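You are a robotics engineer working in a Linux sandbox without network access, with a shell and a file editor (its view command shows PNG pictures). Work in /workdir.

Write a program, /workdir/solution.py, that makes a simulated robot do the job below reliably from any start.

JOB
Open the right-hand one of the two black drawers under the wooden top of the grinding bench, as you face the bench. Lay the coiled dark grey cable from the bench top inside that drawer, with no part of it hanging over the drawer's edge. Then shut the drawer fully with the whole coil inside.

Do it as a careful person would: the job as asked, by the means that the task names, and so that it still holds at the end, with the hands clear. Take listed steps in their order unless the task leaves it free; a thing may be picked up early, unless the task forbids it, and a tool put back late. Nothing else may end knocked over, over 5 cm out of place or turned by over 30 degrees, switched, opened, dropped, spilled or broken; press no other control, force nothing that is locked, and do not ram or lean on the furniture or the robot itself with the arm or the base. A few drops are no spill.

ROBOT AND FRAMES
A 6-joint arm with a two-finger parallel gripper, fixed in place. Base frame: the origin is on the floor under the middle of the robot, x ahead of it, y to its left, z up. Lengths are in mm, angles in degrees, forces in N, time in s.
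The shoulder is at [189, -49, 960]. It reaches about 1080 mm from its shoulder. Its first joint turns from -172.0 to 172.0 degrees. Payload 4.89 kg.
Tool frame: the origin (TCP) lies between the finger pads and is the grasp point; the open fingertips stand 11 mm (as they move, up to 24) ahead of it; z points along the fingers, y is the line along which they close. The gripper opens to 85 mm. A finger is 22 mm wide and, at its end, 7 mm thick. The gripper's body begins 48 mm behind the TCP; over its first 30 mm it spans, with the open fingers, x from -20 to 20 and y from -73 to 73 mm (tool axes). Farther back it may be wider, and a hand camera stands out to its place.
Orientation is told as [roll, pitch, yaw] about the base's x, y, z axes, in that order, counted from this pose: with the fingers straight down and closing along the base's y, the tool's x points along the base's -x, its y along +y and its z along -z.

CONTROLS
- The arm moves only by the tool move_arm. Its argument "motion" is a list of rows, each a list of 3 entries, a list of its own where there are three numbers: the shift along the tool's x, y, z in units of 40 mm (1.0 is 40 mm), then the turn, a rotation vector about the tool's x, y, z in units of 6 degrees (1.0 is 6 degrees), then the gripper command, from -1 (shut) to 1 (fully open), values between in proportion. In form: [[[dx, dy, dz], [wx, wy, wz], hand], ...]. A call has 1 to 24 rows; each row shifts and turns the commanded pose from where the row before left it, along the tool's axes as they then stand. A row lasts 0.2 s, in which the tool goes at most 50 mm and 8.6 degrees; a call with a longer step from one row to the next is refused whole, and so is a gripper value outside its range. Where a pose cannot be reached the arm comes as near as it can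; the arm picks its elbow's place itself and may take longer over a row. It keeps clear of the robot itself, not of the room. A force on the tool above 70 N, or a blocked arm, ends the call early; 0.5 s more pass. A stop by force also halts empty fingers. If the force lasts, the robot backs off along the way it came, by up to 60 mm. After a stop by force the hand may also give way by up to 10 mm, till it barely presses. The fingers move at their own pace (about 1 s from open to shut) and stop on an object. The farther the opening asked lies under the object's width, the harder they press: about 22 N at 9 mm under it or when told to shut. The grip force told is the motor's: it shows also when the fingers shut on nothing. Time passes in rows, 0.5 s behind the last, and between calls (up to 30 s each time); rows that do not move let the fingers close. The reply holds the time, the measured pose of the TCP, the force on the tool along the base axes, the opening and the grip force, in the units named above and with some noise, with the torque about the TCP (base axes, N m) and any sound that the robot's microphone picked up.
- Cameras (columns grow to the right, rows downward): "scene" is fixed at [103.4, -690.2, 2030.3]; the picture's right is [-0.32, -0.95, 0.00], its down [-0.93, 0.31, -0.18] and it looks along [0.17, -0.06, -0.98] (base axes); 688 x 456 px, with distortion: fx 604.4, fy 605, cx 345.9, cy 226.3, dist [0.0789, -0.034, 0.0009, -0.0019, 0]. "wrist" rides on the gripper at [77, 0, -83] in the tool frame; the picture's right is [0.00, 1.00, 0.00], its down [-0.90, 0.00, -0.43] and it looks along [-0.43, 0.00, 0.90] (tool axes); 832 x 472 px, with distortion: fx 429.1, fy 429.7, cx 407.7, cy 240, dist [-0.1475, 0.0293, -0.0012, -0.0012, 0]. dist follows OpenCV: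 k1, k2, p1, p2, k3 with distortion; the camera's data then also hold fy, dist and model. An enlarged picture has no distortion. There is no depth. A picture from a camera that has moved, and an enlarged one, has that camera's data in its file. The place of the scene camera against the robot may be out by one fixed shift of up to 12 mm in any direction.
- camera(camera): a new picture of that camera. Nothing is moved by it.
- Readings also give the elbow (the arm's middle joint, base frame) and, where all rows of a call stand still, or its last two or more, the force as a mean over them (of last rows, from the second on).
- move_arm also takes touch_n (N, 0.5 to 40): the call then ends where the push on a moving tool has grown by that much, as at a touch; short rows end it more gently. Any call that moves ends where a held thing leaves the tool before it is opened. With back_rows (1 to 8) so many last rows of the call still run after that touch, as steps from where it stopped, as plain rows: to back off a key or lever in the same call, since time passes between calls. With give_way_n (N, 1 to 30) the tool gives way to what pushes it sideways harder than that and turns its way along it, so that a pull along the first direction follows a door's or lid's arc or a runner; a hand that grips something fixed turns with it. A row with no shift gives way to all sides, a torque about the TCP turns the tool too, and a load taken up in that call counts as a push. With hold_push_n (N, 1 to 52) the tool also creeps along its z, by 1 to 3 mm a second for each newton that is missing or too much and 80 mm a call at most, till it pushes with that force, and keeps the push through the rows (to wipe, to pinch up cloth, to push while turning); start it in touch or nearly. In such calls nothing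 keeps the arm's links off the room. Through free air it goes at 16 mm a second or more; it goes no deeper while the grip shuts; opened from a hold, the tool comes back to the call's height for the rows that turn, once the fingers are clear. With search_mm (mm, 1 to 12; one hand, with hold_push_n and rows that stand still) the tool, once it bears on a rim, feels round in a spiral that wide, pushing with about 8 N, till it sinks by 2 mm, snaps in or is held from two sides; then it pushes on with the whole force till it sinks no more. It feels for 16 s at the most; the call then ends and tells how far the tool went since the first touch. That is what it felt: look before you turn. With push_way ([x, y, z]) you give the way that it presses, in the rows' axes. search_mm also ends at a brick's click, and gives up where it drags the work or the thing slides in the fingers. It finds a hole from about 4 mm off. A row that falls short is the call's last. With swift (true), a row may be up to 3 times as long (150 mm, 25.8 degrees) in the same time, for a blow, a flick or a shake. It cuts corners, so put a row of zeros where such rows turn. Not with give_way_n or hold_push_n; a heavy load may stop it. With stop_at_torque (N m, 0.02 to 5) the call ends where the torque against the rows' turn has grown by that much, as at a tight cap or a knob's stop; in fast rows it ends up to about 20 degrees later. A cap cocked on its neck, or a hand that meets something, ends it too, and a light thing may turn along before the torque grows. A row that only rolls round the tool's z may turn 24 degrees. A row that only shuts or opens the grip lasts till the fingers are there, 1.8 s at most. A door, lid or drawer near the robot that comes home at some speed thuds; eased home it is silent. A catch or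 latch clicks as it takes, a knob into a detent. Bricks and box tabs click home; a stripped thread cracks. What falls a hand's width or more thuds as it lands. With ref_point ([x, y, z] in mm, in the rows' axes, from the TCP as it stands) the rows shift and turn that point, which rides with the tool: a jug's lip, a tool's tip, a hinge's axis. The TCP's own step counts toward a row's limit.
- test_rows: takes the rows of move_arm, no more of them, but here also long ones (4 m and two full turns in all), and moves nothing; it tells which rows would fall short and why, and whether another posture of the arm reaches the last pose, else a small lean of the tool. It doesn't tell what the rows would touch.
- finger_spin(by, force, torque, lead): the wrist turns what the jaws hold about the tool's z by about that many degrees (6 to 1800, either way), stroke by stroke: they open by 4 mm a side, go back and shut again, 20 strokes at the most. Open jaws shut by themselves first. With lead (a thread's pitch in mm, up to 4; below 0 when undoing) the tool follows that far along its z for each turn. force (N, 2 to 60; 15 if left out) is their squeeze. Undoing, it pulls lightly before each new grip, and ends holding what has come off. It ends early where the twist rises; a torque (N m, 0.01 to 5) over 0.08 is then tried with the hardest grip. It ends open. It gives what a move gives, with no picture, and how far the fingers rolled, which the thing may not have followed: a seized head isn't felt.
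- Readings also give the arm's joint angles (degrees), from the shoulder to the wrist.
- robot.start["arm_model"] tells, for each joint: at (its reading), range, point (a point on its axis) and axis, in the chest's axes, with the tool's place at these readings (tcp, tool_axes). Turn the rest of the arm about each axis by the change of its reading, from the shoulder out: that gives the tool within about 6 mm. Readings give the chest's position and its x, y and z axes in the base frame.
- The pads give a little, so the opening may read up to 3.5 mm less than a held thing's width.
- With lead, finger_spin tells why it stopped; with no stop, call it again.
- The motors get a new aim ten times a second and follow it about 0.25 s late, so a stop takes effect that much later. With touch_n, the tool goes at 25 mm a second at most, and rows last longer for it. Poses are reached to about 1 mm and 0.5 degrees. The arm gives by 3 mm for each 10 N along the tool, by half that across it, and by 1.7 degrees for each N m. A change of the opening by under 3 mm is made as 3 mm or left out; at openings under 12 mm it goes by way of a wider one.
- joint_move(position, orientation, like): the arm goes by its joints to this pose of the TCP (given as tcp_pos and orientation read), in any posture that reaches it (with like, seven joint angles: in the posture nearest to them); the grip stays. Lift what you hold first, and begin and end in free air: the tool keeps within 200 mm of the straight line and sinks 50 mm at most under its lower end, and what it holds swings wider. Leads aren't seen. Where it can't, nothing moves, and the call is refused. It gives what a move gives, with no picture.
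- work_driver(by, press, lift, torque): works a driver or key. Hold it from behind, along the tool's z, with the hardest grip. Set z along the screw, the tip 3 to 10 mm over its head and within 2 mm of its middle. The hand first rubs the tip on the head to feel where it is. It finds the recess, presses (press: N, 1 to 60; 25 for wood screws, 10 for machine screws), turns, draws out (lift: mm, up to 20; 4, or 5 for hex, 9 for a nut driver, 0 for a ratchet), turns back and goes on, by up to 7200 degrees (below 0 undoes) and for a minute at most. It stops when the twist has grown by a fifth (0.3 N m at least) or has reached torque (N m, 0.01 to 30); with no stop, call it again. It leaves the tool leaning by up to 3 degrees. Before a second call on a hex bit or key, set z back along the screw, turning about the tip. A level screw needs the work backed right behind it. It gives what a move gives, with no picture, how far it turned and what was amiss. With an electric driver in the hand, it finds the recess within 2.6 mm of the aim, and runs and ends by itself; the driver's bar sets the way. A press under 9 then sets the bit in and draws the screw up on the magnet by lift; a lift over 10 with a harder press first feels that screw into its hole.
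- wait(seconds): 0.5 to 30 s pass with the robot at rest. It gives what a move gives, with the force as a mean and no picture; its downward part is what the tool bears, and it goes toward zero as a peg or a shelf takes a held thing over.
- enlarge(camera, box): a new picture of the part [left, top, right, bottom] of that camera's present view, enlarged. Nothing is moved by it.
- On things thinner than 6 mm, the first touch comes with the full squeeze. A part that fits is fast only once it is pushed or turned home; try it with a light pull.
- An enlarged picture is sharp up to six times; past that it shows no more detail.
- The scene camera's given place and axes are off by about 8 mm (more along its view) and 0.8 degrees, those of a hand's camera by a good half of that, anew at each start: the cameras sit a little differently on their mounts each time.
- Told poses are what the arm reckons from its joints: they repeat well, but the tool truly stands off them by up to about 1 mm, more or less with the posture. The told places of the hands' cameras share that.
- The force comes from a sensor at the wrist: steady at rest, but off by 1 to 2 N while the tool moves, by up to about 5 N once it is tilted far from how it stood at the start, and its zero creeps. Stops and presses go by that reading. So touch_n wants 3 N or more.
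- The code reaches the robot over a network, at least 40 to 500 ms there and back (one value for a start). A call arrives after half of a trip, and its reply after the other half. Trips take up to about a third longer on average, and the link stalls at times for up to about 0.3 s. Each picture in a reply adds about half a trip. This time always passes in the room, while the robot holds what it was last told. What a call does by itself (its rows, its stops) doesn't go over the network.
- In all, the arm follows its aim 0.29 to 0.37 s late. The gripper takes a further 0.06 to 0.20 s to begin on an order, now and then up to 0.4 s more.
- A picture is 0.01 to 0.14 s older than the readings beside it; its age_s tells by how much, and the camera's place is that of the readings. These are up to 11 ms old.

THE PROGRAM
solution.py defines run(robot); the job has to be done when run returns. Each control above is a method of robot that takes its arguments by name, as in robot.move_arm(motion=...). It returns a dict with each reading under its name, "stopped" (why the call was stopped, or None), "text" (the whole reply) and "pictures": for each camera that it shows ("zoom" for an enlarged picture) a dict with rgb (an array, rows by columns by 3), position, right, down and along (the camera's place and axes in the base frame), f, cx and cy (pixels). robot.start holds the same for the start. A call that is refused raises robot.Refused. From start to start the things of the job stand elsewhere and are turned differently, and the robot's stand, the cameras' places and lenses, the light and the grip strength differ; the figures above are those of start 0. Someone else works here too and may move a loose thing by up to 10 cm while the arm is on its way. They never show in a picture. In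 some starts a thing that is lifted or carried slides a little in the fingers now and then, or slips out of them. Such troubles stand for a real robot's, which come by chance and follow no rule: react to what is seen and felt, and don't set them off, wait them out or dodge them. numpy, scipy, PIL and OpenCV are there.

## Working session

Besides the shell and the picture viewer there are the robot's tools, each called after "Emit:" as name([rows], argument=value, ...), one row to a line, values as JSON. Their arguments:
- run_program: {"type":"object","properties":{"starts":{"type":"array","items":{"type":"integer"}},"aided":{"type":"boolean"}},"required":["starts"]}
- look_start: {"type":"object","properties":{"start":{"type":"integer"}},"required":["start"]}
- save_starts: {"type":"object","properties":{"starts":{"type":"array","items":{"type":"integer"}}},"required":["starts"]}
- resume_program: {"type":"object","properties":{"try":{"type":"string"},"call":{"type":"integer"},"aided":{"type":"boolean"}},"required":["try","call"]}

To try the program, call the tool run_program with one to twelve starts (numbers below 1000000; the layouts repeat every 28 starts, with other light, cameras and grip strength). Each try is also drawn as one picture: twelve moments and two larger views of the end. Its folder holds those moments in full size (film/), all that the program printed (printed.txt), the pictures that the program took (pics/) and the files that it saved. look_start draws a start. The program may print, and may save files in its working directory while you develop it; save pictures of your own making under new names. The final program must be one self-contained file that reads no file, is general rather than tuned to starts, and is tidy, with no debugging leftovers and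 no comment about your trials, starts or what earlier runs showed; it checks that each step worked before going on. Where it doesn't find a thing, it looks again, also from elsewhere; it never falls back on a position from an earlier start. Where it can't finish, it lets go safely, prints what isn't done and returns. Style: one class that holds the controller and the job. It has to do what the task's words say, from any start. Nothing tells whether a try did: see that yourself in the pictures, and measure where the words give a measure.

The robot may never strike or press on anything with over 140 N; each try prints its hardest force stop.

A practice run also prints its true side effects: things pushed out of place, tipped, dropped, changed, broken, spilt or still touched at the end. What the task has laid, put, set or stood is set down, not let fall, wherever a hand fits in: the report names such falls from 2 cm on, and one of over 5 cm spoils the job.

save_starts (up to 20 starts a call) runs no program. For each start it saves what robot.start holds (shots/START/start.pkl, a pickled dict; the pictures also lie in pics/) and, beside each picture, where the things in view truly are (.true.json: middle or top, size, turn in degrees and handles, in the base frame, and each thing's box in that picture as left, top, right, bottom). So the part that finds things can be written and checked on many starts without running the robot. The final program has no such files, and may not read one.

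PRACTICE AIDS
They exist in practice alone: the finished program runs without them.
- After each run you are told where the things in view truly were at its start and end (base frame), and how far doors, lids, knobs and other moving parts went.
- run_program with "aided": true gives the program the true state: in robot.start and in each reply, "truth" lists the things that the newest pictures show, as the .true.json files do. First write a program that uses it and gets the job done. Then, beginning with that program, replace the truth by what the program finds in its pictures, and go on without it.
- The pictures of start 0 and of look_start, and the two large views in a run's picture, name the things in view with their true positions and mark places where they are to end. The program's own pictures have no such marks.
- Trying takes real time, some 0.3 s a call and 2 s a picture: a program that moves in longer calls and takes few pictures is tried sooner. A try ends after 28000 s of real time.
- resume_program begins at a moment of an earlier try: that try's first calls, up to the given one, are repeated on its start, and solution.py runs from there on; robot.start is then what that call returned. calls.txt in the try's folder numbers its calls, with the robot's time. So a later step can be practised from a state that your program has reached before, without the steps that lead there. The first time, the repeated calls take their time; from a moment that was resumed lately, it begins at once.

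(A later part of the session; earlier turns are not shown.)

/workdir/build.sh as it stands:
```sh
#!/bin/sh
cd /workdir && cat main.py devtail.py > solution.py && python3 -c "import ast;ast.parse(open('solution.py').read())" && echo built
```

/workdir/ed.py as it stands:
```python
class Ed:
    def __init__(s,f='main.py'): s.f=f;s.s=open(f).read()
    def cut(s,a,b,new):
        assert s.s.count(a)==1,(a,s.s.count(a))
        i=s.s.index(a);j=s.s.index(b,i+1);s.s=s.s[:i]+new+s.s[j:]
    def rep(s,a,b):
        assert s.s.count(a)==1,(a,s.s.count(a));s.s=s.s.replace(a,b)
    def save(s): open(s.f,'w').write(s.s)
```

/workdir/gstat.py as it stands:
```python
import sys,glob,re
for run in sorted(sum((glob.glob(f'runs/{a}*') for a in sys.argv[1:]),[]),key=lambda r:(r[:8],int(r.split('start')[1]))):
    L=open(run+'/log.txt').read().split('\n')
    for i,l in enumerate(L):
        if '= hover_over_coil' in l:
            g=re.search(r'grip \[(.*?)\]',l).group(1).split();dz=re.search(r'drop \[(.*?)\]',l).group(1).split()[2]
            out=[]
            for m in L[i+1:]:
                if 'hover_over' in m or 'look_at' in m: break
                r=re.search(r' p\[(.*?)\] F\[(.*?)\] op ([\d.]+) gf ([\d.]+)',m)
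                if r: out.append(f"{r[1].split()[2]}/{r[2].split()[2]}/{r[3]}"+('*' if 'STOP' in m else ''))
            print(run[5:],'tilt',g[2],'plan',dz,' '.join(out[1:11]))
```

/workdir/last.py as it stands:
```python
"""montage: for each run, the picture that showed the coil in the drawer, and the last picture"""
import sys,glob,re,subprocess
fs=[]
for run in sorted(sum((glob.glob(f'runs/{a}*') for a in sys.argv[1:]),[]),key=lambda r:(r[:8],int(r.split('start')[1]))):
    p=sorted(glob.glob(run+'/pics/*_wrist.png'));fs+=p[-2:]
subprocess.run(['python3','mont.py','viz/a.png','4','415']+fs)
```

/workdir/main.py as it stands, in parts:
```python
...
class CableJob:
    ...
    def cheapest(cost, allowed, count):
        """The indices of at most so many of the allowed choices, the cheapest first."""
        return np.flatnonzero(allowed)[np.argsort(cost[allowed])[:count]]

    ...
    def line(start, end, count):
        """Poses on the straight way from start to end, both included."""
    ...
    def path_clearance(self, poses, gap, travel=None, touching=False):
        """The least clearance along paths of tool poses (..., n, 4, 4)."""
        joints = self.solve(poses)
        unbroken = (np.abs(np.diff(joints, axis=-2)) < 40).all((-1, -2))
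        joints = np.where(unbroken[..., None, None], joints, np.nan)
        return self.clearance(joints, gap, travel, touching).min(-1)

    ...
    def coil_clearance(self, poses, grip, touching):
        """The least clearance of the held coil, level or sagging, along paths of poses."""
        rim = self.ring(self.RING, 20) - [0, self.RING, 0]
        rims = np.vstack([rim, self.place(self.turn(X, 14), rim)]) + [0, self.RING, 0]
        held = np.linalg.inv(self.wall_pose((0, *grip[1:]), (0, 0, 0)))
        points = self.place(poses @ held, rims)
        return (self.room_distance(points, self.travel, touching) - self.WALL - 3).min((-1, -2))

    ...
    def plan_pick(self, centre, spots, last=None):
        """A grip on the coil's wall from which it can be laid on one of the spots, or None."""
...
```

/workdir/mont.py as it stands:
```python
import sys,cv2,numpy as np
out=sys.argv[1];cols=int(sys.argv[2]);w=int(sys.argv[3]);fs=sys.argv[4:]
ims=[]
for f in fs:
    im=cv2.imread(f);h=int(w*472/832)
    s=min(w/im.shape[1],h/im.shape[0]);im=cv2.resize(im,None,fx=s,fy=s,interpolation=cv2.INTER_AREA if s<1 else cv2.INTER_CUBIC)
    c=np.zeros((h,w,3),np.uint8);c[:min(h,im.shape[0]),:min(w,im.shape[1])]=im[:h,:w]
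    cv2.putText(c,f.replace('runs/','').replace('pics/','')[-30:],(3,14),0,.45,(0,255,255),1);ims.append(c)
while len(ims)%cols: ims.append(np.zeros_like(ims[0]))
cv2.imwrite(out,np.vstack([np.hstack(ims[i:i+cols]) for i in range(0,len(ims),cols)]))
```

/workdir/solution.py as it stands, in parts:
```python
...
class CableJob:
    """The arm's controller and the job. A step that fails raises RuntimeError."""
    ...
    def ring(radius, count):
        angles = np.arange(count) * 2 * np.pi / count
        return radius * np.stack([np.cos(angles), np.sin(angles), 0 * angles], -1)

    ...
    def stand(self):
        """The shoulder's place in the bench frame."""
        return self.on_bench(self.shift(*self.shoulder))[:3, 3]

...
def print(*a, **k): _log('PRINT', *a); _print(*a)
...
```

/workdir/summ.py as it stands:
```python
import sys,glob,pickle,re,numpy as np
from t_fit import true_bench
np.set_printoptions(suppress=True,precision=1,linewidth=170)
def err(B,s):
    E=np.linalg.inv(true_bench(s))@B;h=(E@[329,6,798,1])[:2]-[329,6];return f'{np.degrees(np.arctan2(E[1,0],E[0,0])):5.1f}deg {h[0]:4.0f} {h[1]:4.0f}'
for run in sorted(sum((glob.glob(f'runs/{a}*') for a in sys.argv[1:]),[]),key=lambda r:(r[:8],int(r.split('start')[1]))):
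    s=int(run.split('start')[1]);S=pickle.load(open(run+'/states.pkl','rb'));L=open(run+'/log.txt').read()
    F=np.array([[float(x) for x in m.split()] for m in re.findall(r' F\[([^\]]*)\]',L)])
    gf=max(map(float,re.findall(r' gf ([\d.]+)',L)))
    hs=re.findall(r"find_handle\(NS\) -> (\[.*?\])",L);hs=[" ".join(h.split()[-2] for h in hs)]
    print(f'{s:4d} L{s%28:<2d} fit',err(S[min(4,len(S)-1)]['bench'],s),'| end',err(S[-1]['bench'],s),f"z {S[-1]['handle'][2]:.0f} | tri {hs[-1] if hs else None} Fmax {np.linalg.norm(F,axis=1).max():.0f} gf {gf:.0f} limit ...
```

```bash
cd /workdir; cat > /tmp/e9.py <<'EOF'
import sys; sys.path.insert(0,'/workdir')
from ed import Ed
e=Ed()
e.cut('''        cost = np.abs(rolls) / 25 + np.abs(downs''','''    def plan_pick(self''','''        aside = downs[:, X, 3] - lifted[X, 3]
        cost = np.abs(rolls) / 25 + np.abs(aside) / 80 - np.minimum(room, 32)
        choices = self.cheapest(cost, room > 8, 60)
        if len(choices) == 0:
            return None
        ways = np.array([self.line(lifted, over, 24) for over in shafts[choices, -1]])
        room = np.minimum(self.path_clearance(ways, 2 * self.WALL),
                          self.coil_clearance(ways, grip, False))
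        best = np.where(room > 8, cost[choices] - np.minimum(room, 32), np.inf).argmin()
        return (ways[best, -1], downs[choices[best]]) if room[best] > 8 else None

''')
e.save()
EOF
python3 /tmp/e9.py; awk 'length>100{print FILENAME": "FNR": "length}' main.py; (timeout 500 python3 t_reach.py main 0 > /tmp/o1 & timeout 500 python3 t_reach.py main 1 > /tmp/o2; wait); cat /tmp/o1 /tmp/o2 | sort -n; ./build.sh
```

```text
 0 [ -92. -758.] [283.  97.]  935: 8  979:24   .    1027:32  976:24  900: 0   .      .      .    1s
 1 [-440. -300.] [175. 410.]  941: 8 1009:24 1040:32 1018:32  953:16  878: 0  841: 0  868: 0  939: 8 2s
 2 [ 442. -657.] [232. 281.]  963:16   .    1020:32 1060:48 1048:40  989:24  913: 0  866: 0  880: 0 2s
 3 [   0. -640.] [191. 292.]  953:16  978:24 1037:32 1051:40 1011:24  938: 8  871: 0  855: 0  902: 0 2s
 4 [ 160. -800.] [157.  67.]  869: 0  874: 0  942:16  968:16  942:16  875: 0   .      .      .    2s
 5 [ 440. -800.] [280. 111.]  926: 0  914: 0   .    1025:32 1010:24  949:16   .      .      .    1s
 6 [ 260. -700.] [282. 263.]  965:16   .      .    1065:40 1036:32  968:16  895: 0  865: 0   .    2s
 7 [ -93. -707.] [114.  58.]   .      .     883: 0  891: 0  849: 0   .      .      .      .    1s
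 8 [ 100. -640.] [239. 277.]  929: 8   .    1011:24 1028:32  991:24  919: 0  851: 0  830: 0  873: 0 2s
 9 [ -42. -707.] [244. 130.]  887: 0  924: 0  978:24  982:24  935: 8  860: 0   .      .      .    2s
10 [ -42. -708.] [125. 230.]  954:16  976:24 1037:32 1052:40 1014:32  941:16  874: 0  856: 0  900: 0 2s
11 [  43. -558.] [277. 303.]  893: 0   .     981:24  990:24  947:16  872: 0  808: 0  797: 0   .    2s
12 [ 308. -608.] [277. 309.]  918: 8   .     989:32 1018:40  994:24  927: 0  853: 0  818: 0   .    3s
13 [ -43. -758.] [166. 201.]  983:24 1009:24 1068:40 1080:48 1040:32  966:16  900: 0  885: 0  933: 8 2s
14 [ -93. -707.] [172. 149.]  898: 0  932: 8  987:24  994:24  948:16  873: 0  811: 0   .     856: 0 2s
15 [ 408. -607.] [222. 273.]  900: 0  885: 0  958:32  998:32  985:24  926: 0  850: 0  803: 0  818: 0 3s
16 [-440. -600.] [ 34. 327.] 1042:32 1091S48 1138:XX 1132:XX 1077S48 1001:24   .     954:16 1016:32 2s
17 [  10. -750.] [169. 132.]  898: 0  921: 0  981:24  996:24  958:16  885: 0  818: 0   .     845: 0 2s
18 [ 408. -808.] [386.  80.]  890: 0  893: 0   .      .     964:16  898: 0   .      .      .    1s
19 [ -93. -758.] [226. 100.]  916: 0  956:16 1008:24 1011:24  962:16  886: 0   .      .      .    2s
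20 [ 143. -558.] [298. 440.] 1011:32 1031S48 1093:XX 1110:XX 1073:48 1001:24  932: 8  912: 8  955S40 7s
21 [ -42. -658.] [292.  72.]  805: 0  851: 0   .     896: 0  845: 0  769: 0   .      .      .    2s
22 [ -42. -707.] [314.  65.]  852: 0  898: 0   .     943:16  891: 0  815: 0   .      .      .    1s
23 [ 150. -590.] [257. 394.]  991:24 1007:40 1071S48 1090:48 1057:40  985:24  915: 0  892: 0  932: 8 5s
24 [  58. -758.] [257. 177.]  957:16   .    1042:32 1055:40 1015:32  942:16  875: 0  860: 0  907: 0 2s
25 [-490. -450.] [ 60. 339.]  963:16 1023:32 1062:40 1047:32  986:24  910: 0  865: 0  883: 0  951:16 2s
26 [ -93. -708.] [261. 167.]  946:16   .      .    1039:32  989:24  913: 0  855: 0  854: 0  911: 0 2s
27 [ -92. -708.] [286.  52.]   .      .     946:16  941: 8  887: 0   .      .      .      .    1s
built
```

Emit:
run_program(starts=[156,184,212,188,169,193])

```text
start 156: the program ran to its end; ended at 179 s after 69 calls; force stops 0; side effects: none; picture: runs/026_start156/film.png
truly, at the start (base frame, mm): right grinding bench drawer middle [829.0, 788.0, 778.0], slid to 0.0 (shut 0.0, open 415.0); coiled grey lead middle [534.0, 927.0, 911.0], turned 99.0 degrees
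truly, at the end (base frame, mm): right grinding bench drawer middle [829.0, 788.0, 778.0], slid to 0.0 (shut 0.0, open 415.0); cordless drill middle [1004.0, 851.0, 1011.0], turned -160.0 degrees
truly, parts that move: right grinding bench drawer slides from 0 (shut) to 415 (open) mm: 0 at the start, 0 to 286.9 on the way, 0 at the end
The coil lies in the right-hand drawer, and the drawer is shut.

start 184: the program ran to its end; ended at 152 s after 67 calls; force stops 0; side effects: none; picture: runs/026_start184/film.png
truly, at the start (base frame, mm): right grinding bench drawer middle [829.0, 788.0, 778.0], slid to 0.0 (shut 0.0, open 415.0); coiled grey lead middle [534.0, 927.0, 911.0], turned 99.0 degrees
truly, at the end (base frame, mm): right grinding bench drawer middle [829.0, 788.0, 778.0], slid to 0.0 (shut 0.0, open 415.0); cordless drill middle [1004.0, 851.0, 1011.0], turned -160.0 degrees
truly, parts that move: right grinding bench drawer slides from 0 (shut) to 415 (open) mm: 0 at the start, 0 to 286.3 on the way, 0 at the end
The coil lies in the right-hand drawer, and the drawer is shut.

start 212: the program ran to its end; ended at 179 s after 69 calls; force stops 0; side effects: none; picture: runs/026_start212/film.png
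truly, at the start (base frame, mm): right grinding bench drawer middle [829.0, 788.0, 778.0], slid to 0.0 (shut 0.0, open 415.0); coiled grey lead middle [534.0, 927.0, 911.0], turned 99.0 degrees
truly, at the end (base frame, mm): right grinding bench drawer middle [829.0, 788.0, 778.0], slid to 0.0 (shut 0.0, open 415.0)
truly, parts that move: right grinding bench drawer slides from 0 (shut) to 415 (open) mm: 0 at the start, 0 to 285.7 on the way, 0 at the end
The coil lies in the right-hand drawer, and the drawer is shut.

start 188: the program ran to its end; ended at 159 s after 66 calls; force stops 0; side effects: none; picture: runs/026_start188/film.png
truly, at the start (base frame, mm): right grinding bench drawer middle [719.0, 396.0, 778.0], slid to 0.0 (shut 0.0, open 415.0); coiled grey lead middle [875.0, 596.0, 911.0], turned 70.0 degrees
truly, at the end (base frame, mm): right grinding bench drawer middle [719.0, 396.0, 778.0], slid to 0.0 (shut 0.0, open 415.0)
truly, parts that move: right grinding bench drawer slides from 0 (shut) to 415 (open) mm: 0 at the start, 0 to 287.8 on the way, 0 at the end
The coil lies in the right-hand drawer, and the drawer is shut.

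start 169: the program ran to its end; ended at 141 s after 60 calls; force stops 0; side effects: none; picture: runs/026_start169/film.png
truly, at the start (base frame, mm): right grinding bench drawer middle [829.0, 488.0, 778.0], slid to 0.0 (shut 0.0, open 415.0); coiled grey lead middle [675.0, 710.0, 911.0], turned 40.0 degrees; masking tape middle [550.0, 505.0, 912.0], turned 180.0 degrees
truly, at the end (base frame, mm): right grinding bench drawer middle [829.0, 488.0, 778.0], slid to 0.0 (shut 0.0, open 415.0)
truly, parts that move: right grinding bench drawer slides from 0 (shut) to 415 (open) mm: 0 at the start, 0 to 287.2 on the way, 0 at the end
The coil lies in the right-hand drawer, and the drawer is shut.

start 193: the program ran to its end; ended at 169 s after 68 calls; force stops 0; side effects: none; picture: runs/026_start193/film.png
truly, at the start (base frame, mm): right grinding bench drawer middle [879.0, 638.0, 778.0], slid to 0.0 (shut 0.0, open 415.0); coiled grey lead middle [610.0, 789.0, 911.0], turned -131.0 degrees
truly, at the end (base frame, mm): right grinding bench drawer middle [879.0, 638.0, 778.0], slid to 0.0 (shut 0.0, open 415.0); cordless drill middle [1054.0, 702.0, 1011.0], turned -160.0 degrees
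truly, parts that move: right grinding bench drawer slides from 0 (shut) to 415 (open) mm: 0 at the start, 0 to 286.2 on the way, 0 at the end; bench grinder wheels turns from 0 (shut) to 180 (open) degrees: 0 at the start, 0 to 0 on the way, 0 at the end; left grinding bench drawer slides from 0 (shut) to 415 (open) mm: 0 at the start, 0 to 0 on the way, 0 at the end
The coil lies in the right-hand drawer, and the drawer is shut.
```

```bash
cd /workdir; timeout 60 python3 last.py 026; timeout 60 python3 gstat.py 026; for s in 156 184 212 188; do echo == $s; grep -E "plan_pick|look_at|choose_pick" runs/026_start$s/log.txt | cut -c1-170 | tail -n +5; done
```

```text
026_start156 tilt 40. plan 773.4 921.2/2.5/52.4* 926./0.6/52.4 926.3/1./22.4 996.5/-1.7/21.9 1000.1/-3.2/21.9 897.9/-3./21.9 773.9/-1.8/21.6* 774.3/0.2/42.0 999.6/0./42.0 1000./0.1/85.2
026_start169 tilt 16. plan 774.3 922.9/-0.5/52.5* 928.1/-1.9/52.5 928.8/-1.3/21.6 996.5/-4.9/21.6 999.8/-4.9/21.6 898.7/-5./21.6 775.7/-3.7/21.6* 775.7/-1.7/41.9 1000.5/-1.9/41.9 1000.3/-2./85.1
026_start184 tilt 40. plan 773.6 922.2/1./52.0* 926.9/0.6/52.0 927.8/1.3/22.1 995.7/-2.2/22.1 1000.6/-1.4/21.6 899.2/-0.9/21.6 775.4/0.4/21.6* 775.6/2.1/41.9 998.9/2.5/41.9 999.3/2.8/85.1
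026_start188 tilt 32. plan 774.5 922.8/0.1/52.5* 928.1/-0.6/52.5 928.6/-1.2/26.5 996.9/-3.8/26.0 999./-3.5/25.6 899.1/-3.9/25.6 782.1/-4.6/25.2* 785.4/-3.9/25.2 785.5/-4.1/25.2 777.8/21.2/25.2
026_start193 tilt 16. plan 775.1 922.6/0.5/52.5* 927.7/-1.2/52.5 927.9/-0.5/27.3 996.4/-4.7/27.3 999.6/-4.2/26.7 898.8/-3.8/26.7 782.9/-5./26.7* 786.4/-4.6/26.7 786.2/-4.5/26.7 775.1/5.8/27.3
026_start212 tilt 40. plan 773.6 922.6/-0.5/52.5* 927.9/-2.1/52.5 928.1/-2./22.6 995.7/-5.4/21.5 1000.1/-3.1/21.5 898.7/-2.7/21.5 778.1/-3.7/21.5* 778.5/0./42.2 1000.4/-0.5/42.2 1000.6/-1./84.7
== 156
  = look_at([200, 340, 900.00], 580, 32, 5.24) -> NS  [0.1s] travel 290.0
  = look_at([260, 340, 900.00], 580, 32, -50.59) -> NS  [0.1s] travel 290.0
  = plan_pick([ 33.6 317.3 911. ], arr(3, 15), None) -> None  [0.4s] travel 290.0
  = look_at([-37.3 179.3 988.4], 450, 15, 20) -> NS  [0.1s] travel 290.0
  = plan_pick([ 33.6 317.3 911. ], arr(3, 15), None) -> NS grip [252.   1.  40.] c [ 33.6 317.3 911. ] drop [197.9 -70.7 773.4]  [0.5s] travel 290.0
  = choose_pick([ 33.6 317.3 911. ], None) -> NS grip [252.   1.  40.] c [ 33.6 317.3 911. ] drop [197.9 -70.7 773.4]  [1.0s] travel 290.0
  = look_at([329.04, -124.00, 800], 440, 13) -> NS  [0.1s] travel 290.0
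== 184
  = look_at([200, 340, 900.00], 580, 32, 5.43) -> NS  [0.1s] travel 290.0
  = look_at([260, 340, 900.00], 580, 32, -50.40) -> NS  [0.1s] travel 290.0
  = plan_pick([ 33.5 326.8 911. ], arr(3, 15), None) -> NS grip [252.   1.  40.] c [ 33.5 326.8 911. ] drop [200.7 -70.7 773.6]  [0.4s] travel 290.0
  = choose_pick([ 33.5 326.8 911. ], None) -> NS grip [252.   1.  40.] c [ 33.5 326.8 911. ] drop [200.7 -70.7 773.6]  [0.4s] travel 290.0
  = look_at([331.78, -124.00, 800], 440, 13) -> NS  [0.1s] travel 290.0
== 212
  = look_at([200, 340, 900.00], 580, 32, 5.14) -> NS  [0.1s] travel 290.0
  = look_at([260, 340, 900.00], 580, 32, -50.68) -> NS  [0.1s] travel 290.0
  = plan_pick([ 37.  326.7 911. ], arr(3, 15), None) -> None  [0.3s] travel 290.0
  = look_at([-34.8 188.  988.3], 450, 15, 20) -> NS  [0.1s] travel 290.0
  = plan_pick([ 37.  326.7 911. ], arr(3, 15), None) -> NS grip [252.   1.  40.] c [ 37.  326.7 911. ] drop [197.  -70.7 773.6]  [0.4s] travel 290.0
  = choose_pick([ 37.  326.7 911. ], None) -> NS grip [252.   1.  40.] c [ 37.  326.7 911. ] drop [197.  -70.7 773.6]  [0.9s] travel 290.0
  = look_at([328.09, -124.00, 800], 440, 13) -> NS  [0.1s] travel 290.0
== 188
  = look_at([200, 340, 900.00], 580, 32, 24.74) -> NS  [0.1s] travel 290.0
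  = look_at([260, 340, 900.00], 580, 32, -31.40) -> NS  [0.1s] travel 290.0
  = plan_pick([302.4 432.1 911. ], arr(3, 15), None) -> NS grip [204.   1.  32.] c [302.4 432.1 911. ] drop [ 381.5 -144.4  774.5]  [0.2s] travel 290.0
  = choose_pick([302.4 432.1 911. ], None) -> NS grip [204.   1.  32.] c [302.4 432.1 911. ] drop [ 381.5 -144.4  774.5]  [0.3s] travel 290.0
  = look_at([328.36, -124.00, 800], 440, 13) -> NS  [0.1s] travel 290.0
```

View /workdir/viz/a.png

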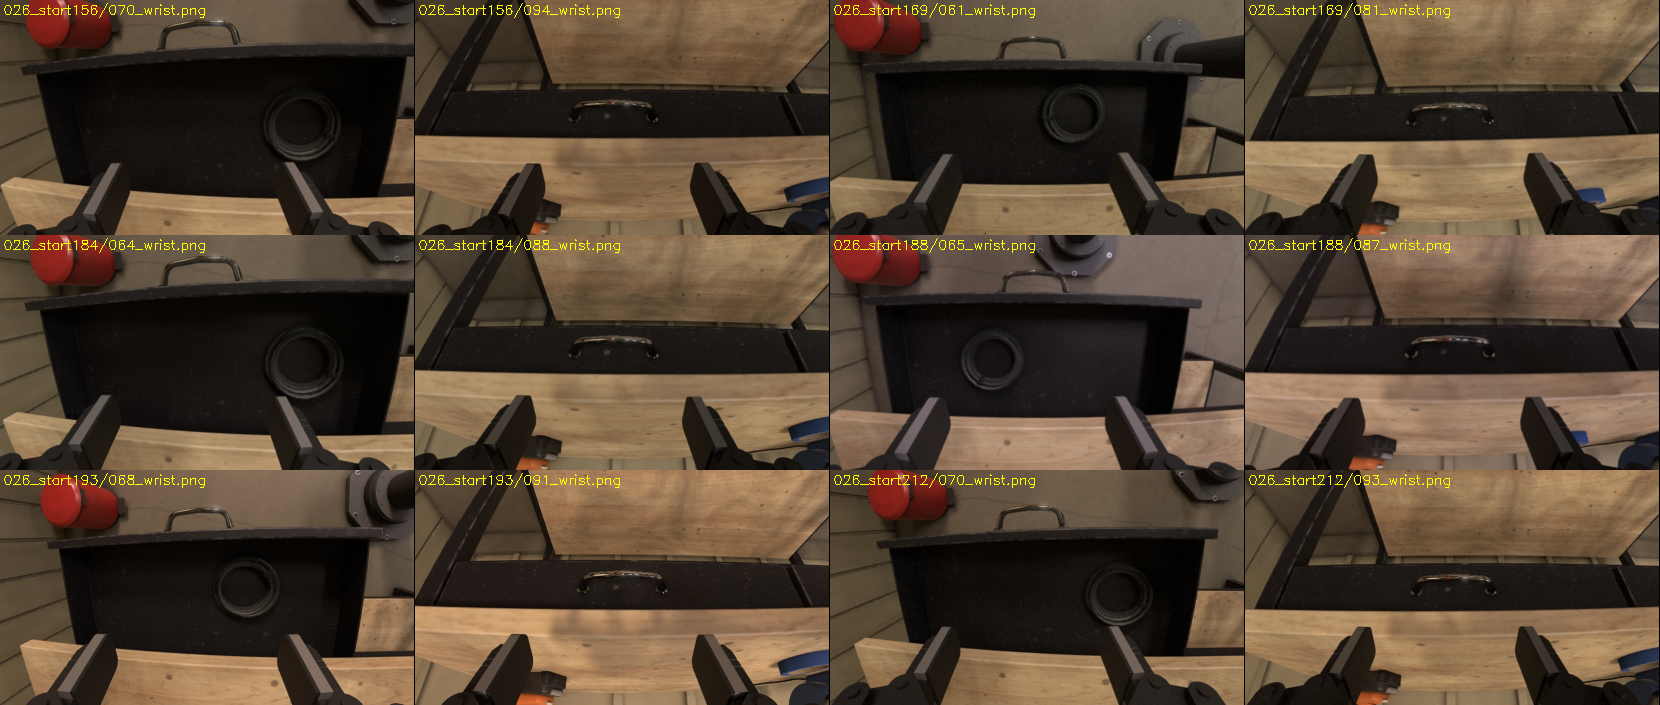

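```bash
cd /workdir; cat > fault2.py <<'EOF'

_state = dict(staged=False, moved=False)
_spots, _move, _find = CableJob.drawer_spots, CableJob.move_coil, CableJob.find_coil
def _far(self):
    s = _spots(self)
    return s if _state['staged'] or 'stage' not in MODES else s + [[5000], [0], [0]]
def _mv(self, c):
    r = _move(self, c); _state['staged'] = True; print('MOVED ->', r); return r
def _fd(self):
    c = _find(self)
    if 'moved' in MODES and not _state['moved']:
        _state['moved'] = True
        k = int(np.asarray(self.robot.start['pictures']['scene']['rgb'], int).sum()) % 8
        for j in range(8):
            d = c + self.ring(95, 8)[(k + j) % 8]
            if 60 < d[1] and d[0] < 330 and np.linalg.norm(d - self.stand()) < 1030: print('FAULT', (d - c).round()); return d
    return c
CableJob.drawer_spots, CableJob.move_coil, CableJob.find_coil = _far, _mv, _fd
EOF
./build.sh; (echo "MODES=['stage']"; cat fault2.py) >> solution.py
```

```text
built
```

Emit:
run_program(starts=[16,20,23,1,6], aided=true)

```text
start 16: the program ran to its end; ended at 225 s after 102 calls; force stops 0; side effects: none; picture: runs/027_start16/film.png
truly, at the start (base frame, mm): right grinding bench drawer middle [829.0, 788.0, 778.0], slid to 0.0 (shut 0.0, open 415.0); coiled grey lead middle [534.0, 927.0, 911.0], turned 99.0 degrees
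truly, at the end (base frame, mm): right grinding bench drawer middle [829.0, 788.0, 778.0], slid to 0.0 (shut 0.0, open 415.0); cordless drill middle [1004.0, 852.0, 1011.0], turned -160.0 degrees
truly, parts that move: right grinding bench drawer slides from 0 (shut) to 415 (open) mm: 0 at the start, 0 to 285.3 on the way, 0 at the end; bench grinder wheels turns from 0 (shut) to 180 (open) degrees: 0 at the start, 0 to 0 on the way, 0 at the end; bench grinder switch turns from -7 (shut) to 7 (open) degrees: -7 at the start, -7 to -7 on the way, -7 at the end; left grinding bench drawer slides from 0 (shut) to 415 (open) mm: 0 at the start, 0 to 0 on the way, 0 at the end
MOVED -> False
MOVED -> True
The coil lies in the right-hand drawer, and the drawer is shut.

start 20: the program ran to its end; ended at 192 s after 89 calls; force stops 0; side effects: none; picture: runs/027_start20/film.png
truly, at the start (base frame, mm): right grinding bench drawer middle [719.0, 396.0, 778.0], slid to 0.0 (shut 0.0, open 415.0); coiled grey lead middle [875.0, 596.0, 911.0], turned 70.0 degrees
truly, at the end (base frame, mm): right grinding bench drawer middle [719.0, 396.0, 778.0], slid to 0.0 (shut 0.0, open 415.0)
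truly, parts that move: right grinding bench drawer slides from 0 (shut) to 415 (open) mm: 0 at the start, 0 to 286.2 on the way, 0 at the end
MOVED -> False
MOVED -> True
The coil lies in the right-hand drawer, and the drawer is shut.

start 23: the program ran to its end; ended at 211 s after 89 calls; force stops 0; side effects: none; picture: runs/027_start23/film.png
truly, at the start (base frame, mm): right grinding bench drawer middle [838.0, -179.0, 778.0], slid to 0.0 (shut 0.0, open 415.0); coiled grey lead middle [1044.0, -107.0, 911.0], turned 148.0 degrees
truly, at the end (base frame, mm): right grinding bench drawer middle [838.0, -179.0, 778.0], slid to 0.0 (shut 0.0, open 415.0)
truly, parts that move: right grinding bench drawer slides from 0 (shut) to 415 (open) mm: 0 at the start, 0 to 287.1 on the way, 0 at the end
MOVED -> False
MOVED -> True
The coil lies in the right-hand drawer, and the drawer is shut.

start 1: the program ran to its end; ended at 199 s after 88 calls; force stops 0; side effects: none; picture: runs/027_start1/film.png
truly, at the start (base frame, mm): right grinding bench drawer middle [829.0, 488.0, 778.0], slid to 0.0 (shut 0.0, open 415.0); coiled grey lead middle [675.0, 710.0, 911.0], turned 40.0 degrees
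truly, at the end (base frame, mm): right grinding bench drawer middle [829.0, 488.0, 778.0], slid to -0.0 (shut 0.0, open 415.0)
truly, parts that move: right grinding bench drawer slides from 0 (shut) to 415 (open) mm: 0 at the start, 0 to 287.8 on the way, -0 at the end; bench grinder wheels turns from 0 (shut) to 180 (open) degrees: 0 at the start, 0 to 0 on the way, 0 at the end; bench grinder switch turns from -7 (shut) to 7 (open) degrees: -7 at the start, -7 to -7 on the way, -7 at the end
MOVED -> False
MOVED -> True
The coil lies in the right-hand drawer, and the drawer is shut.

start 6: the program ran to its end; ended at 206 s after 93 calls; force stops 0; side effects: none; picture: runs/027_start6/film.png
truly, at the start (base frame, mm): right grinding bench drawer middle [129.0, 888.0, 778.0], slid to 0.0 (shut 0.0, open 415.0); coiled grey lead middle [82.0, 963.0, 911.0], turned 126.0 degrees
truly, at the end (base frame, mm): right grinding bench drawer middle [129.0, 888.0, 778.0], slid to -0.0 (shut 0.0, open 415.0); masking tape middle [-150.0, 821.0, 912.0], turned 180.0 degrees; cordless drill middle [305.0, 951.0, 1011.0], turned -160.0 degrees
truly, parts that move: right grinding bench drawer slides from 0 (shut) to 415 (open) mm: 0 at the start, 0 to 286.4 on the way, -0 at the end
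MOVED -> False
MOVED -> True
The coil lies in the right-hand drawer, and the drawer is shut.
```

```bash
cd /workdir; timeout 60 python3 last.py 027; timeout 60 python3 gstat.py 027;  timeout 60 python3 summ.py 027; grep -hE "choose_pick" runs/027*/log.txt | cut -c1-170; ./build.sh; (echo "MODES=['moved']"; cat fault2.py) >> solution.py
```

```text
027_start1 tilt 24. plan 927.6 923.2/-0.7/52.4* 928.4/-2./52.4 928.8/-1.3/25.5 996.7/-5.1/25.5 999./-5.1/25.5 928.8/-4./25.5* 928.9/-1.6/42.2 999.9/-1.8/42.2 1000./-1.9/85.1 1255.2/-1.2/85.1
027_start1 tilt 0. plan 772.6 920.3/1.3/52.4* 925.4/-0.4/52.4 925.5/-0.3/21.7 995.1/-3.6/21.7 999.8/-3.9/21.7 897.3/-3.6/21.7 772.5/-2.8/21.7* 772.6/0.1/42.6 999.6/-0.2/42.6 999.4/-0.2/85.1
027_start6 tilt 16. plan 927.3 923.2/0.8/52.5* 928.7/-0.7/51.9 929.8/1.5/21.6 996.9/-3.8/21.6 999.8/-3.7/21.6 929.8/-2.4/21.6* 929.9/-0.2/42.0 1000.2/-0.4/42.0 1000.1/-0.8/85.2 1204.7/-0.5/85.2
027_start6 tilt 8. plan 774.1 922.4/1.4/52.5* 927.6/-0.4/52.5 927.9/-0.3/24.9 995.7/-3.5/24.9 999.4/-3.2/24.9 898.4/-3.1/24.9 774.9/-1.6/24.9* 775./-0.1/42.3 999.7/-0.4/42.3 1000./-0.4/84.9
027_start16 tilt 32. plan 927.4 923.4/1./52.0* 928.4/0.9/52.0 928.9/0.5/26.8 996.4/-2.9/25.6 999.8/-3.3/25.6 929.4/-1.1/25.2* 929.5/1./42.0 1000.8/0.7/42.0 1000.8/0.5/85.2 1203.6/0.1/85.2
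027_start16 tilt 24. plan 775.6 923.3/0.3/52.4* 928.4/0./52.4 930.1/2.2/27.6 996.4/-3.2/25.6 1000.8/-2.5/21.6 901.2/-2.6/21.6 848.7/-3.2/21.6* 852./-3./21.6 852./-3.6/21.6 786.8/1.4/20.0*
027_start20 tilt 32. plan 927.4 924.2/0.5/51.6* 929.7/-1.4/51.6 929.8/-0.8/26.4 997.5/-4.8/26.4 999.9/-4.9/26.4 929.4/-3.7/26.4* 929.5/-1.2/41.6 1000.7/-1.1/41.6 1000.7/-1.5/85.2 1248.9/1.4/85.2
027_start20 tilt 0. plan 773.7 921.4/1.4/52.0* 926.5/-0.5/52.0 926.7/1.4/24.4 994.8/-3./24.0 998.9/-2.8/24.0 898./-2.6/24.0 773.6/-1.1/24.0* 773.6/0.3/42.4 999.7/0.1/42.4 999.7/-0.1/85.2
027_start23 tilt 24. plan 927.6 924.1/1.4/52.4* 928.8/0.1/52.4 928.9/0.2/22.1 997.3/-3.4/21.6 999.5/-2.6/21.6 928.8/-0.6/21.6* 928.7/1.1/42.0 1000./-0.4/42.0 1000.2/-0.2/85.1 1247.5/-1.3/85.1
027_start23 tilt 0. plan 773.5 920.9/0.1/52.4* 926.1/-0.7/52.4 926.2/0./22.4 995.4/-4.5/21.6 999.2/-3.8/21.6 898.2/-3.7/21.6 773.1/-2.2/21.6* 772.8/0.3/42.0 1000.4/-0.8/42.0 1000.4/-0.9/85.1
   1 L1  fit   0.4deg    4  -18 | end   0.1deg   -1    1 z 799 | tri 798. -4. -4.5 Fmax 11 gf 45 limit 0 exc 0
   6 L6  fit  -0.3deg    2    5 | end  -0.3deg    0    1 z 799 | tri 798. 5.5 5.5 Fmax 10 gf 33 limit 0 exc 0
  16 L16 fit   0.1deg    3   -3 | end   0.3deg    1    2 z 799 | tri 11. -3.5 -3.5 Fmax 7 gf 20 limit 0 exc 0
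  20 L20 fit  -0.9deg   -0  -12 | end  -0.9deg   -2    1 z 799 | tri 798. 5.5 5. Fmax 11 gf 45 limit 0 exc 0
  23 L23 fit   0.0deg   24  -19 | end   0.6deg    0    1 z 799 | tri 798. 1.5 1.5 Fmax 6 gf 21 limit 0 exc 0
  = choose_pick([171.4 401.5 911. ], None) -> NS grip [84. -1. 24.] c [171.4 401.5 911. ] drop [169.2 121.6 927.6]  [4.0s] travel 290.0
  = choose_pick([179. 418. 911.], [84. -1. 24.]) -> NS grip [84. -1. 24.] c [179. 418. 911.] drop [172.9 227.3 927.6]  [1.0s] travel 290.0
  = choose_pick([230.2 216.8 911. ], None) -> NS grip [204.  -1.   0.] c [230.2 216.8 911. ] drop [ 279.3 -129.   772.6]  [0.3s] travel 290.0
  = choose_pick([ 33.1 320.3 911. ], None) -> NS grip [96. -1. 32.] c [ 33.1 320.3 911. ] drop [ 77.1 209.8 927.4]  [3.0s] travel 290.0
  = choose_pick([ 34.5 334.4 911. ], [96. -1. 32.]) -> NS grip [96. -1. 32.] c [ 34.5 334.4 911. ] drop [-21.5 209.8 927.4]  [0.9s] travel 290.0
  = choose_pick([ 34.2 216.1 911. ], None) -> NS grip [264.   1.  24.] c [ 34.2 216.1 911. ] drop [294.3 -93.7 775.6]  [1.2s] travel 290.0
  = choose_pick([289.3 438.8 911. ], None) -> NS grip [204.   1.  32.] c [289.3 438.8 911. ] drop [293.9  43.3 927.4]  [3.9s] travel 290.0
  = choose_pick([282.2 100.6 911. ], None) -> NS grip [72.  1.  0.] c [282.2 100.6 911. ] drop [195.2 -93.  773.7]  [0.4s] travel 290.0
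  = choose_pick([260.1 392.8 911. ], None) -> NS grip [216.   1.  24.] c [260.1 392.8 911. ] drop [281.7  47.8 927.6]  [3.9s] travel 290.0
  = choose_pick([258.6  96.7 911. ], None) -> NS grip [72.  1.  0.] c [258.6  96.7 911. ] drop [187.5 -93.  773.5]  [0.4s] travel 290.0
  = choose_pick([283.9 270.1 911. ], None) -> NS grip [120.  -1.  16.] c [283.9 270.1 911. ] drop [237.7 187.9 927.3]  [3.8s] travel 290.0
  = choose_pick([283.3 234.7 911. ], None) -> NS grip [156.  -1.   8.] c [283.3 234.7 911. ] drop [ 274.4 -123.2  774.1]  [0.4s] travel 290.0
built
```

View /workdir/viz/a.png

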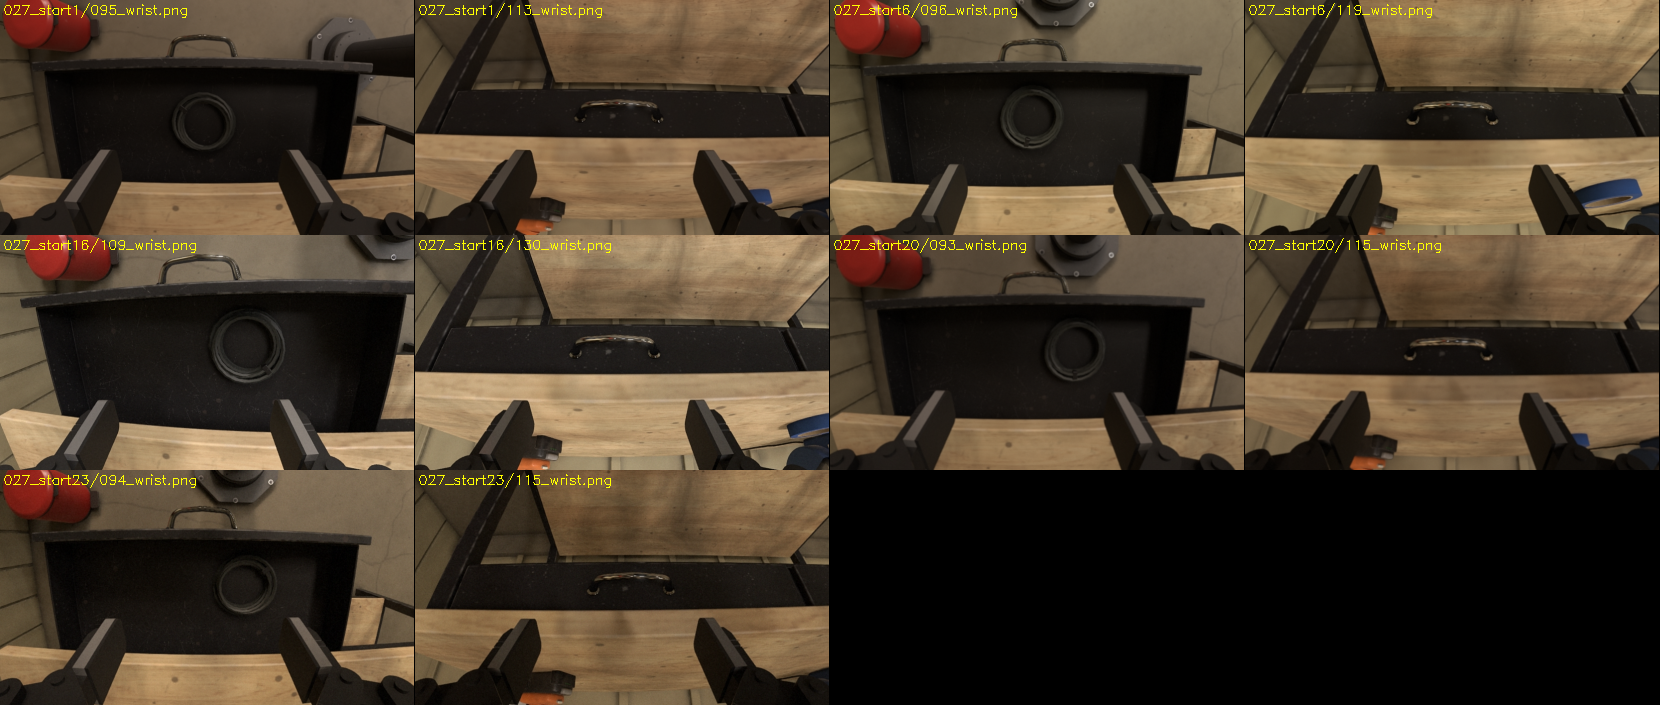

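Emit:
run_program(starts=[3,8,11,15,25,26], aided=true)

```text
start 3: the program ran to its end; ended at 148 s after 69 calls; force stops 0; side effects: none; picture: runs/028_start3/film.png
truly, at the start (base frame, mm): right grinding bench drawer middle [888.0, -329.0, 778.0], slid to 0.0 (shut 0.0, open 415.0); coiled grey lead middle [992.0, -191.0, 911.0], turned 143.0 degrees
truly, at the end (base frame, mm): right grinding bench drawer middle [888.0, -329.0, 778.0], slid to 0.0 (shut 0.0, open 415.0); cordless drill middle [952.0, -504.0, 1011.0], turned 110.0 degrees
truly, parts that move: right grinding bench drawer slides from 0 (shut) to 415 (open) mm: 0 at the start, 0 to 287.5 on the way, 0 at the end
FAULT [ 67. -67.   0.]
MOVED -> True
The coil lies in the right-hand drawer, and the drawer is shut.

start 8: the program ran to its end; ended at 197 s after 80 calls; force stops 0; side effects: none; picture: runs/028_start8/film.png
truly, at the start (base frame, mm): right grinding bench drawer middle [888.0, -229.0, 778.0], slid to 0.0 (shut 0.0, open 415.0); coiled grey lead middle [977.0, -139.0, 911.0], turned -35.0 degrees
truly, at the end (base frame, mm): right grinding bench drawer middle [888.0, -229.0, 778.0], slid to 0.0 (shut 0.0, open 415.0); cordless drill middle [952.0, -404.0, 1011.0], turned 110.0 degrees
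truly, parts that move: right grinding bench drawer slides from 0 (shut) to 415 (open) mm: 0 at the start, 0 to 287.1 on the way, 0 at the end
FAULT [67. 67.  0.]
Trouble while trying to lay the coil in it: the coil is no longer where it was seen.
MOVED -> True
The coil lies in the right-hand drawer, and the drawer is shut.

start 11: the program ran to its end; ended at 173 s after 70 calls; force stops 0; side effects: none; picture: runs/028_start11/film.png
truly, at the start (base frame, mm): right grinding bench drawer middle [790.0, 325.0, 778.0], slid to 0.0 (shut 0.0, open 415.0); coiled grey lead middle [834.0, 443.0, 911.0], turned -117.0 degrees; masking tape middle [603.0, 457.0, 912.0], turned 135.0 degrees; cordless drill middle [959.0, 246.0, 1011.0], turned 155.0 degrees
truly, at the end (base frame, mm): right grinding bench drawer middle [790.0, 325.0, 778.0], slid to 0.0 (shut 0.0, open 415.0); masking tape middle [603.0, 457.0, 912.0], turned 135.0 degrees
truly, parts that move: right grinding bench drawer slides from 0 (shut) to 415 (open) mm: 0 at the start, 0 to 286.7 on the way, 0 at the end
FAULT [-95.   0.   0.]
MOVED -> True
The coil lies in the right-hand drawer, and the drawer is shut.

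start 15: the program ran to its end; ended at 158 s after 68 calls; force stops 0; side effects: none; picture: runs/028_start15/film.png
truly, at the start (base frame, mm): right grinding bench drawer middle [678.0, -507.0, 778.0], slid to 0.0 (shut 0.0, open 415.0); coiled grey lead middle [813.0, -491.0, 911.0], turned -2.0 degrees
truly, at the end (base frame, mm): right grinding bench drawer middle [678.0, -507.0, 778.0], slid to 0.0 (shut 0.0, open 415.0)
truly, parts that move: right grinding bench drawer slides from 0 (shut) to 415 (open) mm: 0 at the start, 0 to 288.4 on the way, 0 at the end
FAULT [-67. -67.   0.]
MOVED -> True
The coil lies in the right-hand drawer, and the drawer is shut.

start 25: the program ran to its end; ended at 187 s after 78 calls; force stops 0; side effects: none; picture: runs/028_start25/film.png
truly, at the start (base frame, mm): right grinding bench drawer middle [879.0, 638.0, 778.0], slid to 0.0 (shut 0.0, open 415.0); coiled grey lead middle [610.0, 789.0, 911.0], turned -131.0 degrees; hand brush middle [150.0, 570.0, 939.0], turned -175.0 degrees; masking tape middle [495.0, 600.0, 912.0], turned 180.0 degrees; bench grinder switch middle [150.0, 755.0, 928.0], turned to -7.0 degrees (shut -7.0, open 7.0)
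truly, at the end (base frame, mm): right grinding bench drawer middle [879.0, 638.0, 778.0], slid to 0.0 (shut 0.0, open 415.0)
truly, parts that move: right grinding bench drawer slides from 0 (shut) to 415 (open) mm: 0 at the start, 0 to 287.4 on the way, 0 at the end; bench grinder switch turns from -7 (shut) to 7 (open) degrees: -7 at the start, -7 to -7 on the way, -7 at the end; bench grinder wheels turns from 0 (shut) to 180 (open) degrees: 0 at the start, 0 to 0 on the way, 0 at the end; left grinding bench drawer slides from 0 (shut) to 415 (open) mm: 0 at the start, 0 to 0 on the way, 0 at the end
FAULT [-67.  67.   0.]
Trouble while trying to lay the coil in it: no grip on the coil is in reach and clear of other things.
MOVED -> True
The coil lies in the right-hand drawer, and the drawer is shut.

start 26: the program ran to its end; ended at 177 s after 77 calls; force stops 0; side effects: none; picture: runs/028_start26/film.png
truly, at the start (base frame, mm): right grinding bench drawer middle [396.0, -932.0, 778.0], slid to 0.0 (shut 0.0, open 415.0); coiled grey lead middle [429.0, -869.0, 911.0], turned -126.0 degrees
truly, at the end (base frame, mm): right grinding bench drawer middle [396.0, -932.0, 778.0], slid to -0.0 (shut 0.0, open 415.0); masking tape middle [619.0, -653.0, 912.0], turned 45.0 degrees
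truly, parts that move: right grinding bench drawer slides from 0 (shut) to 415 (open) mm: 0 at the start, 0 to 287.8 on the way, -0 at the end
FAULT [-67. -67.   0.]
MOVED -> True
The coil lies in the right-hand drawer, and the drawer is shut.
```

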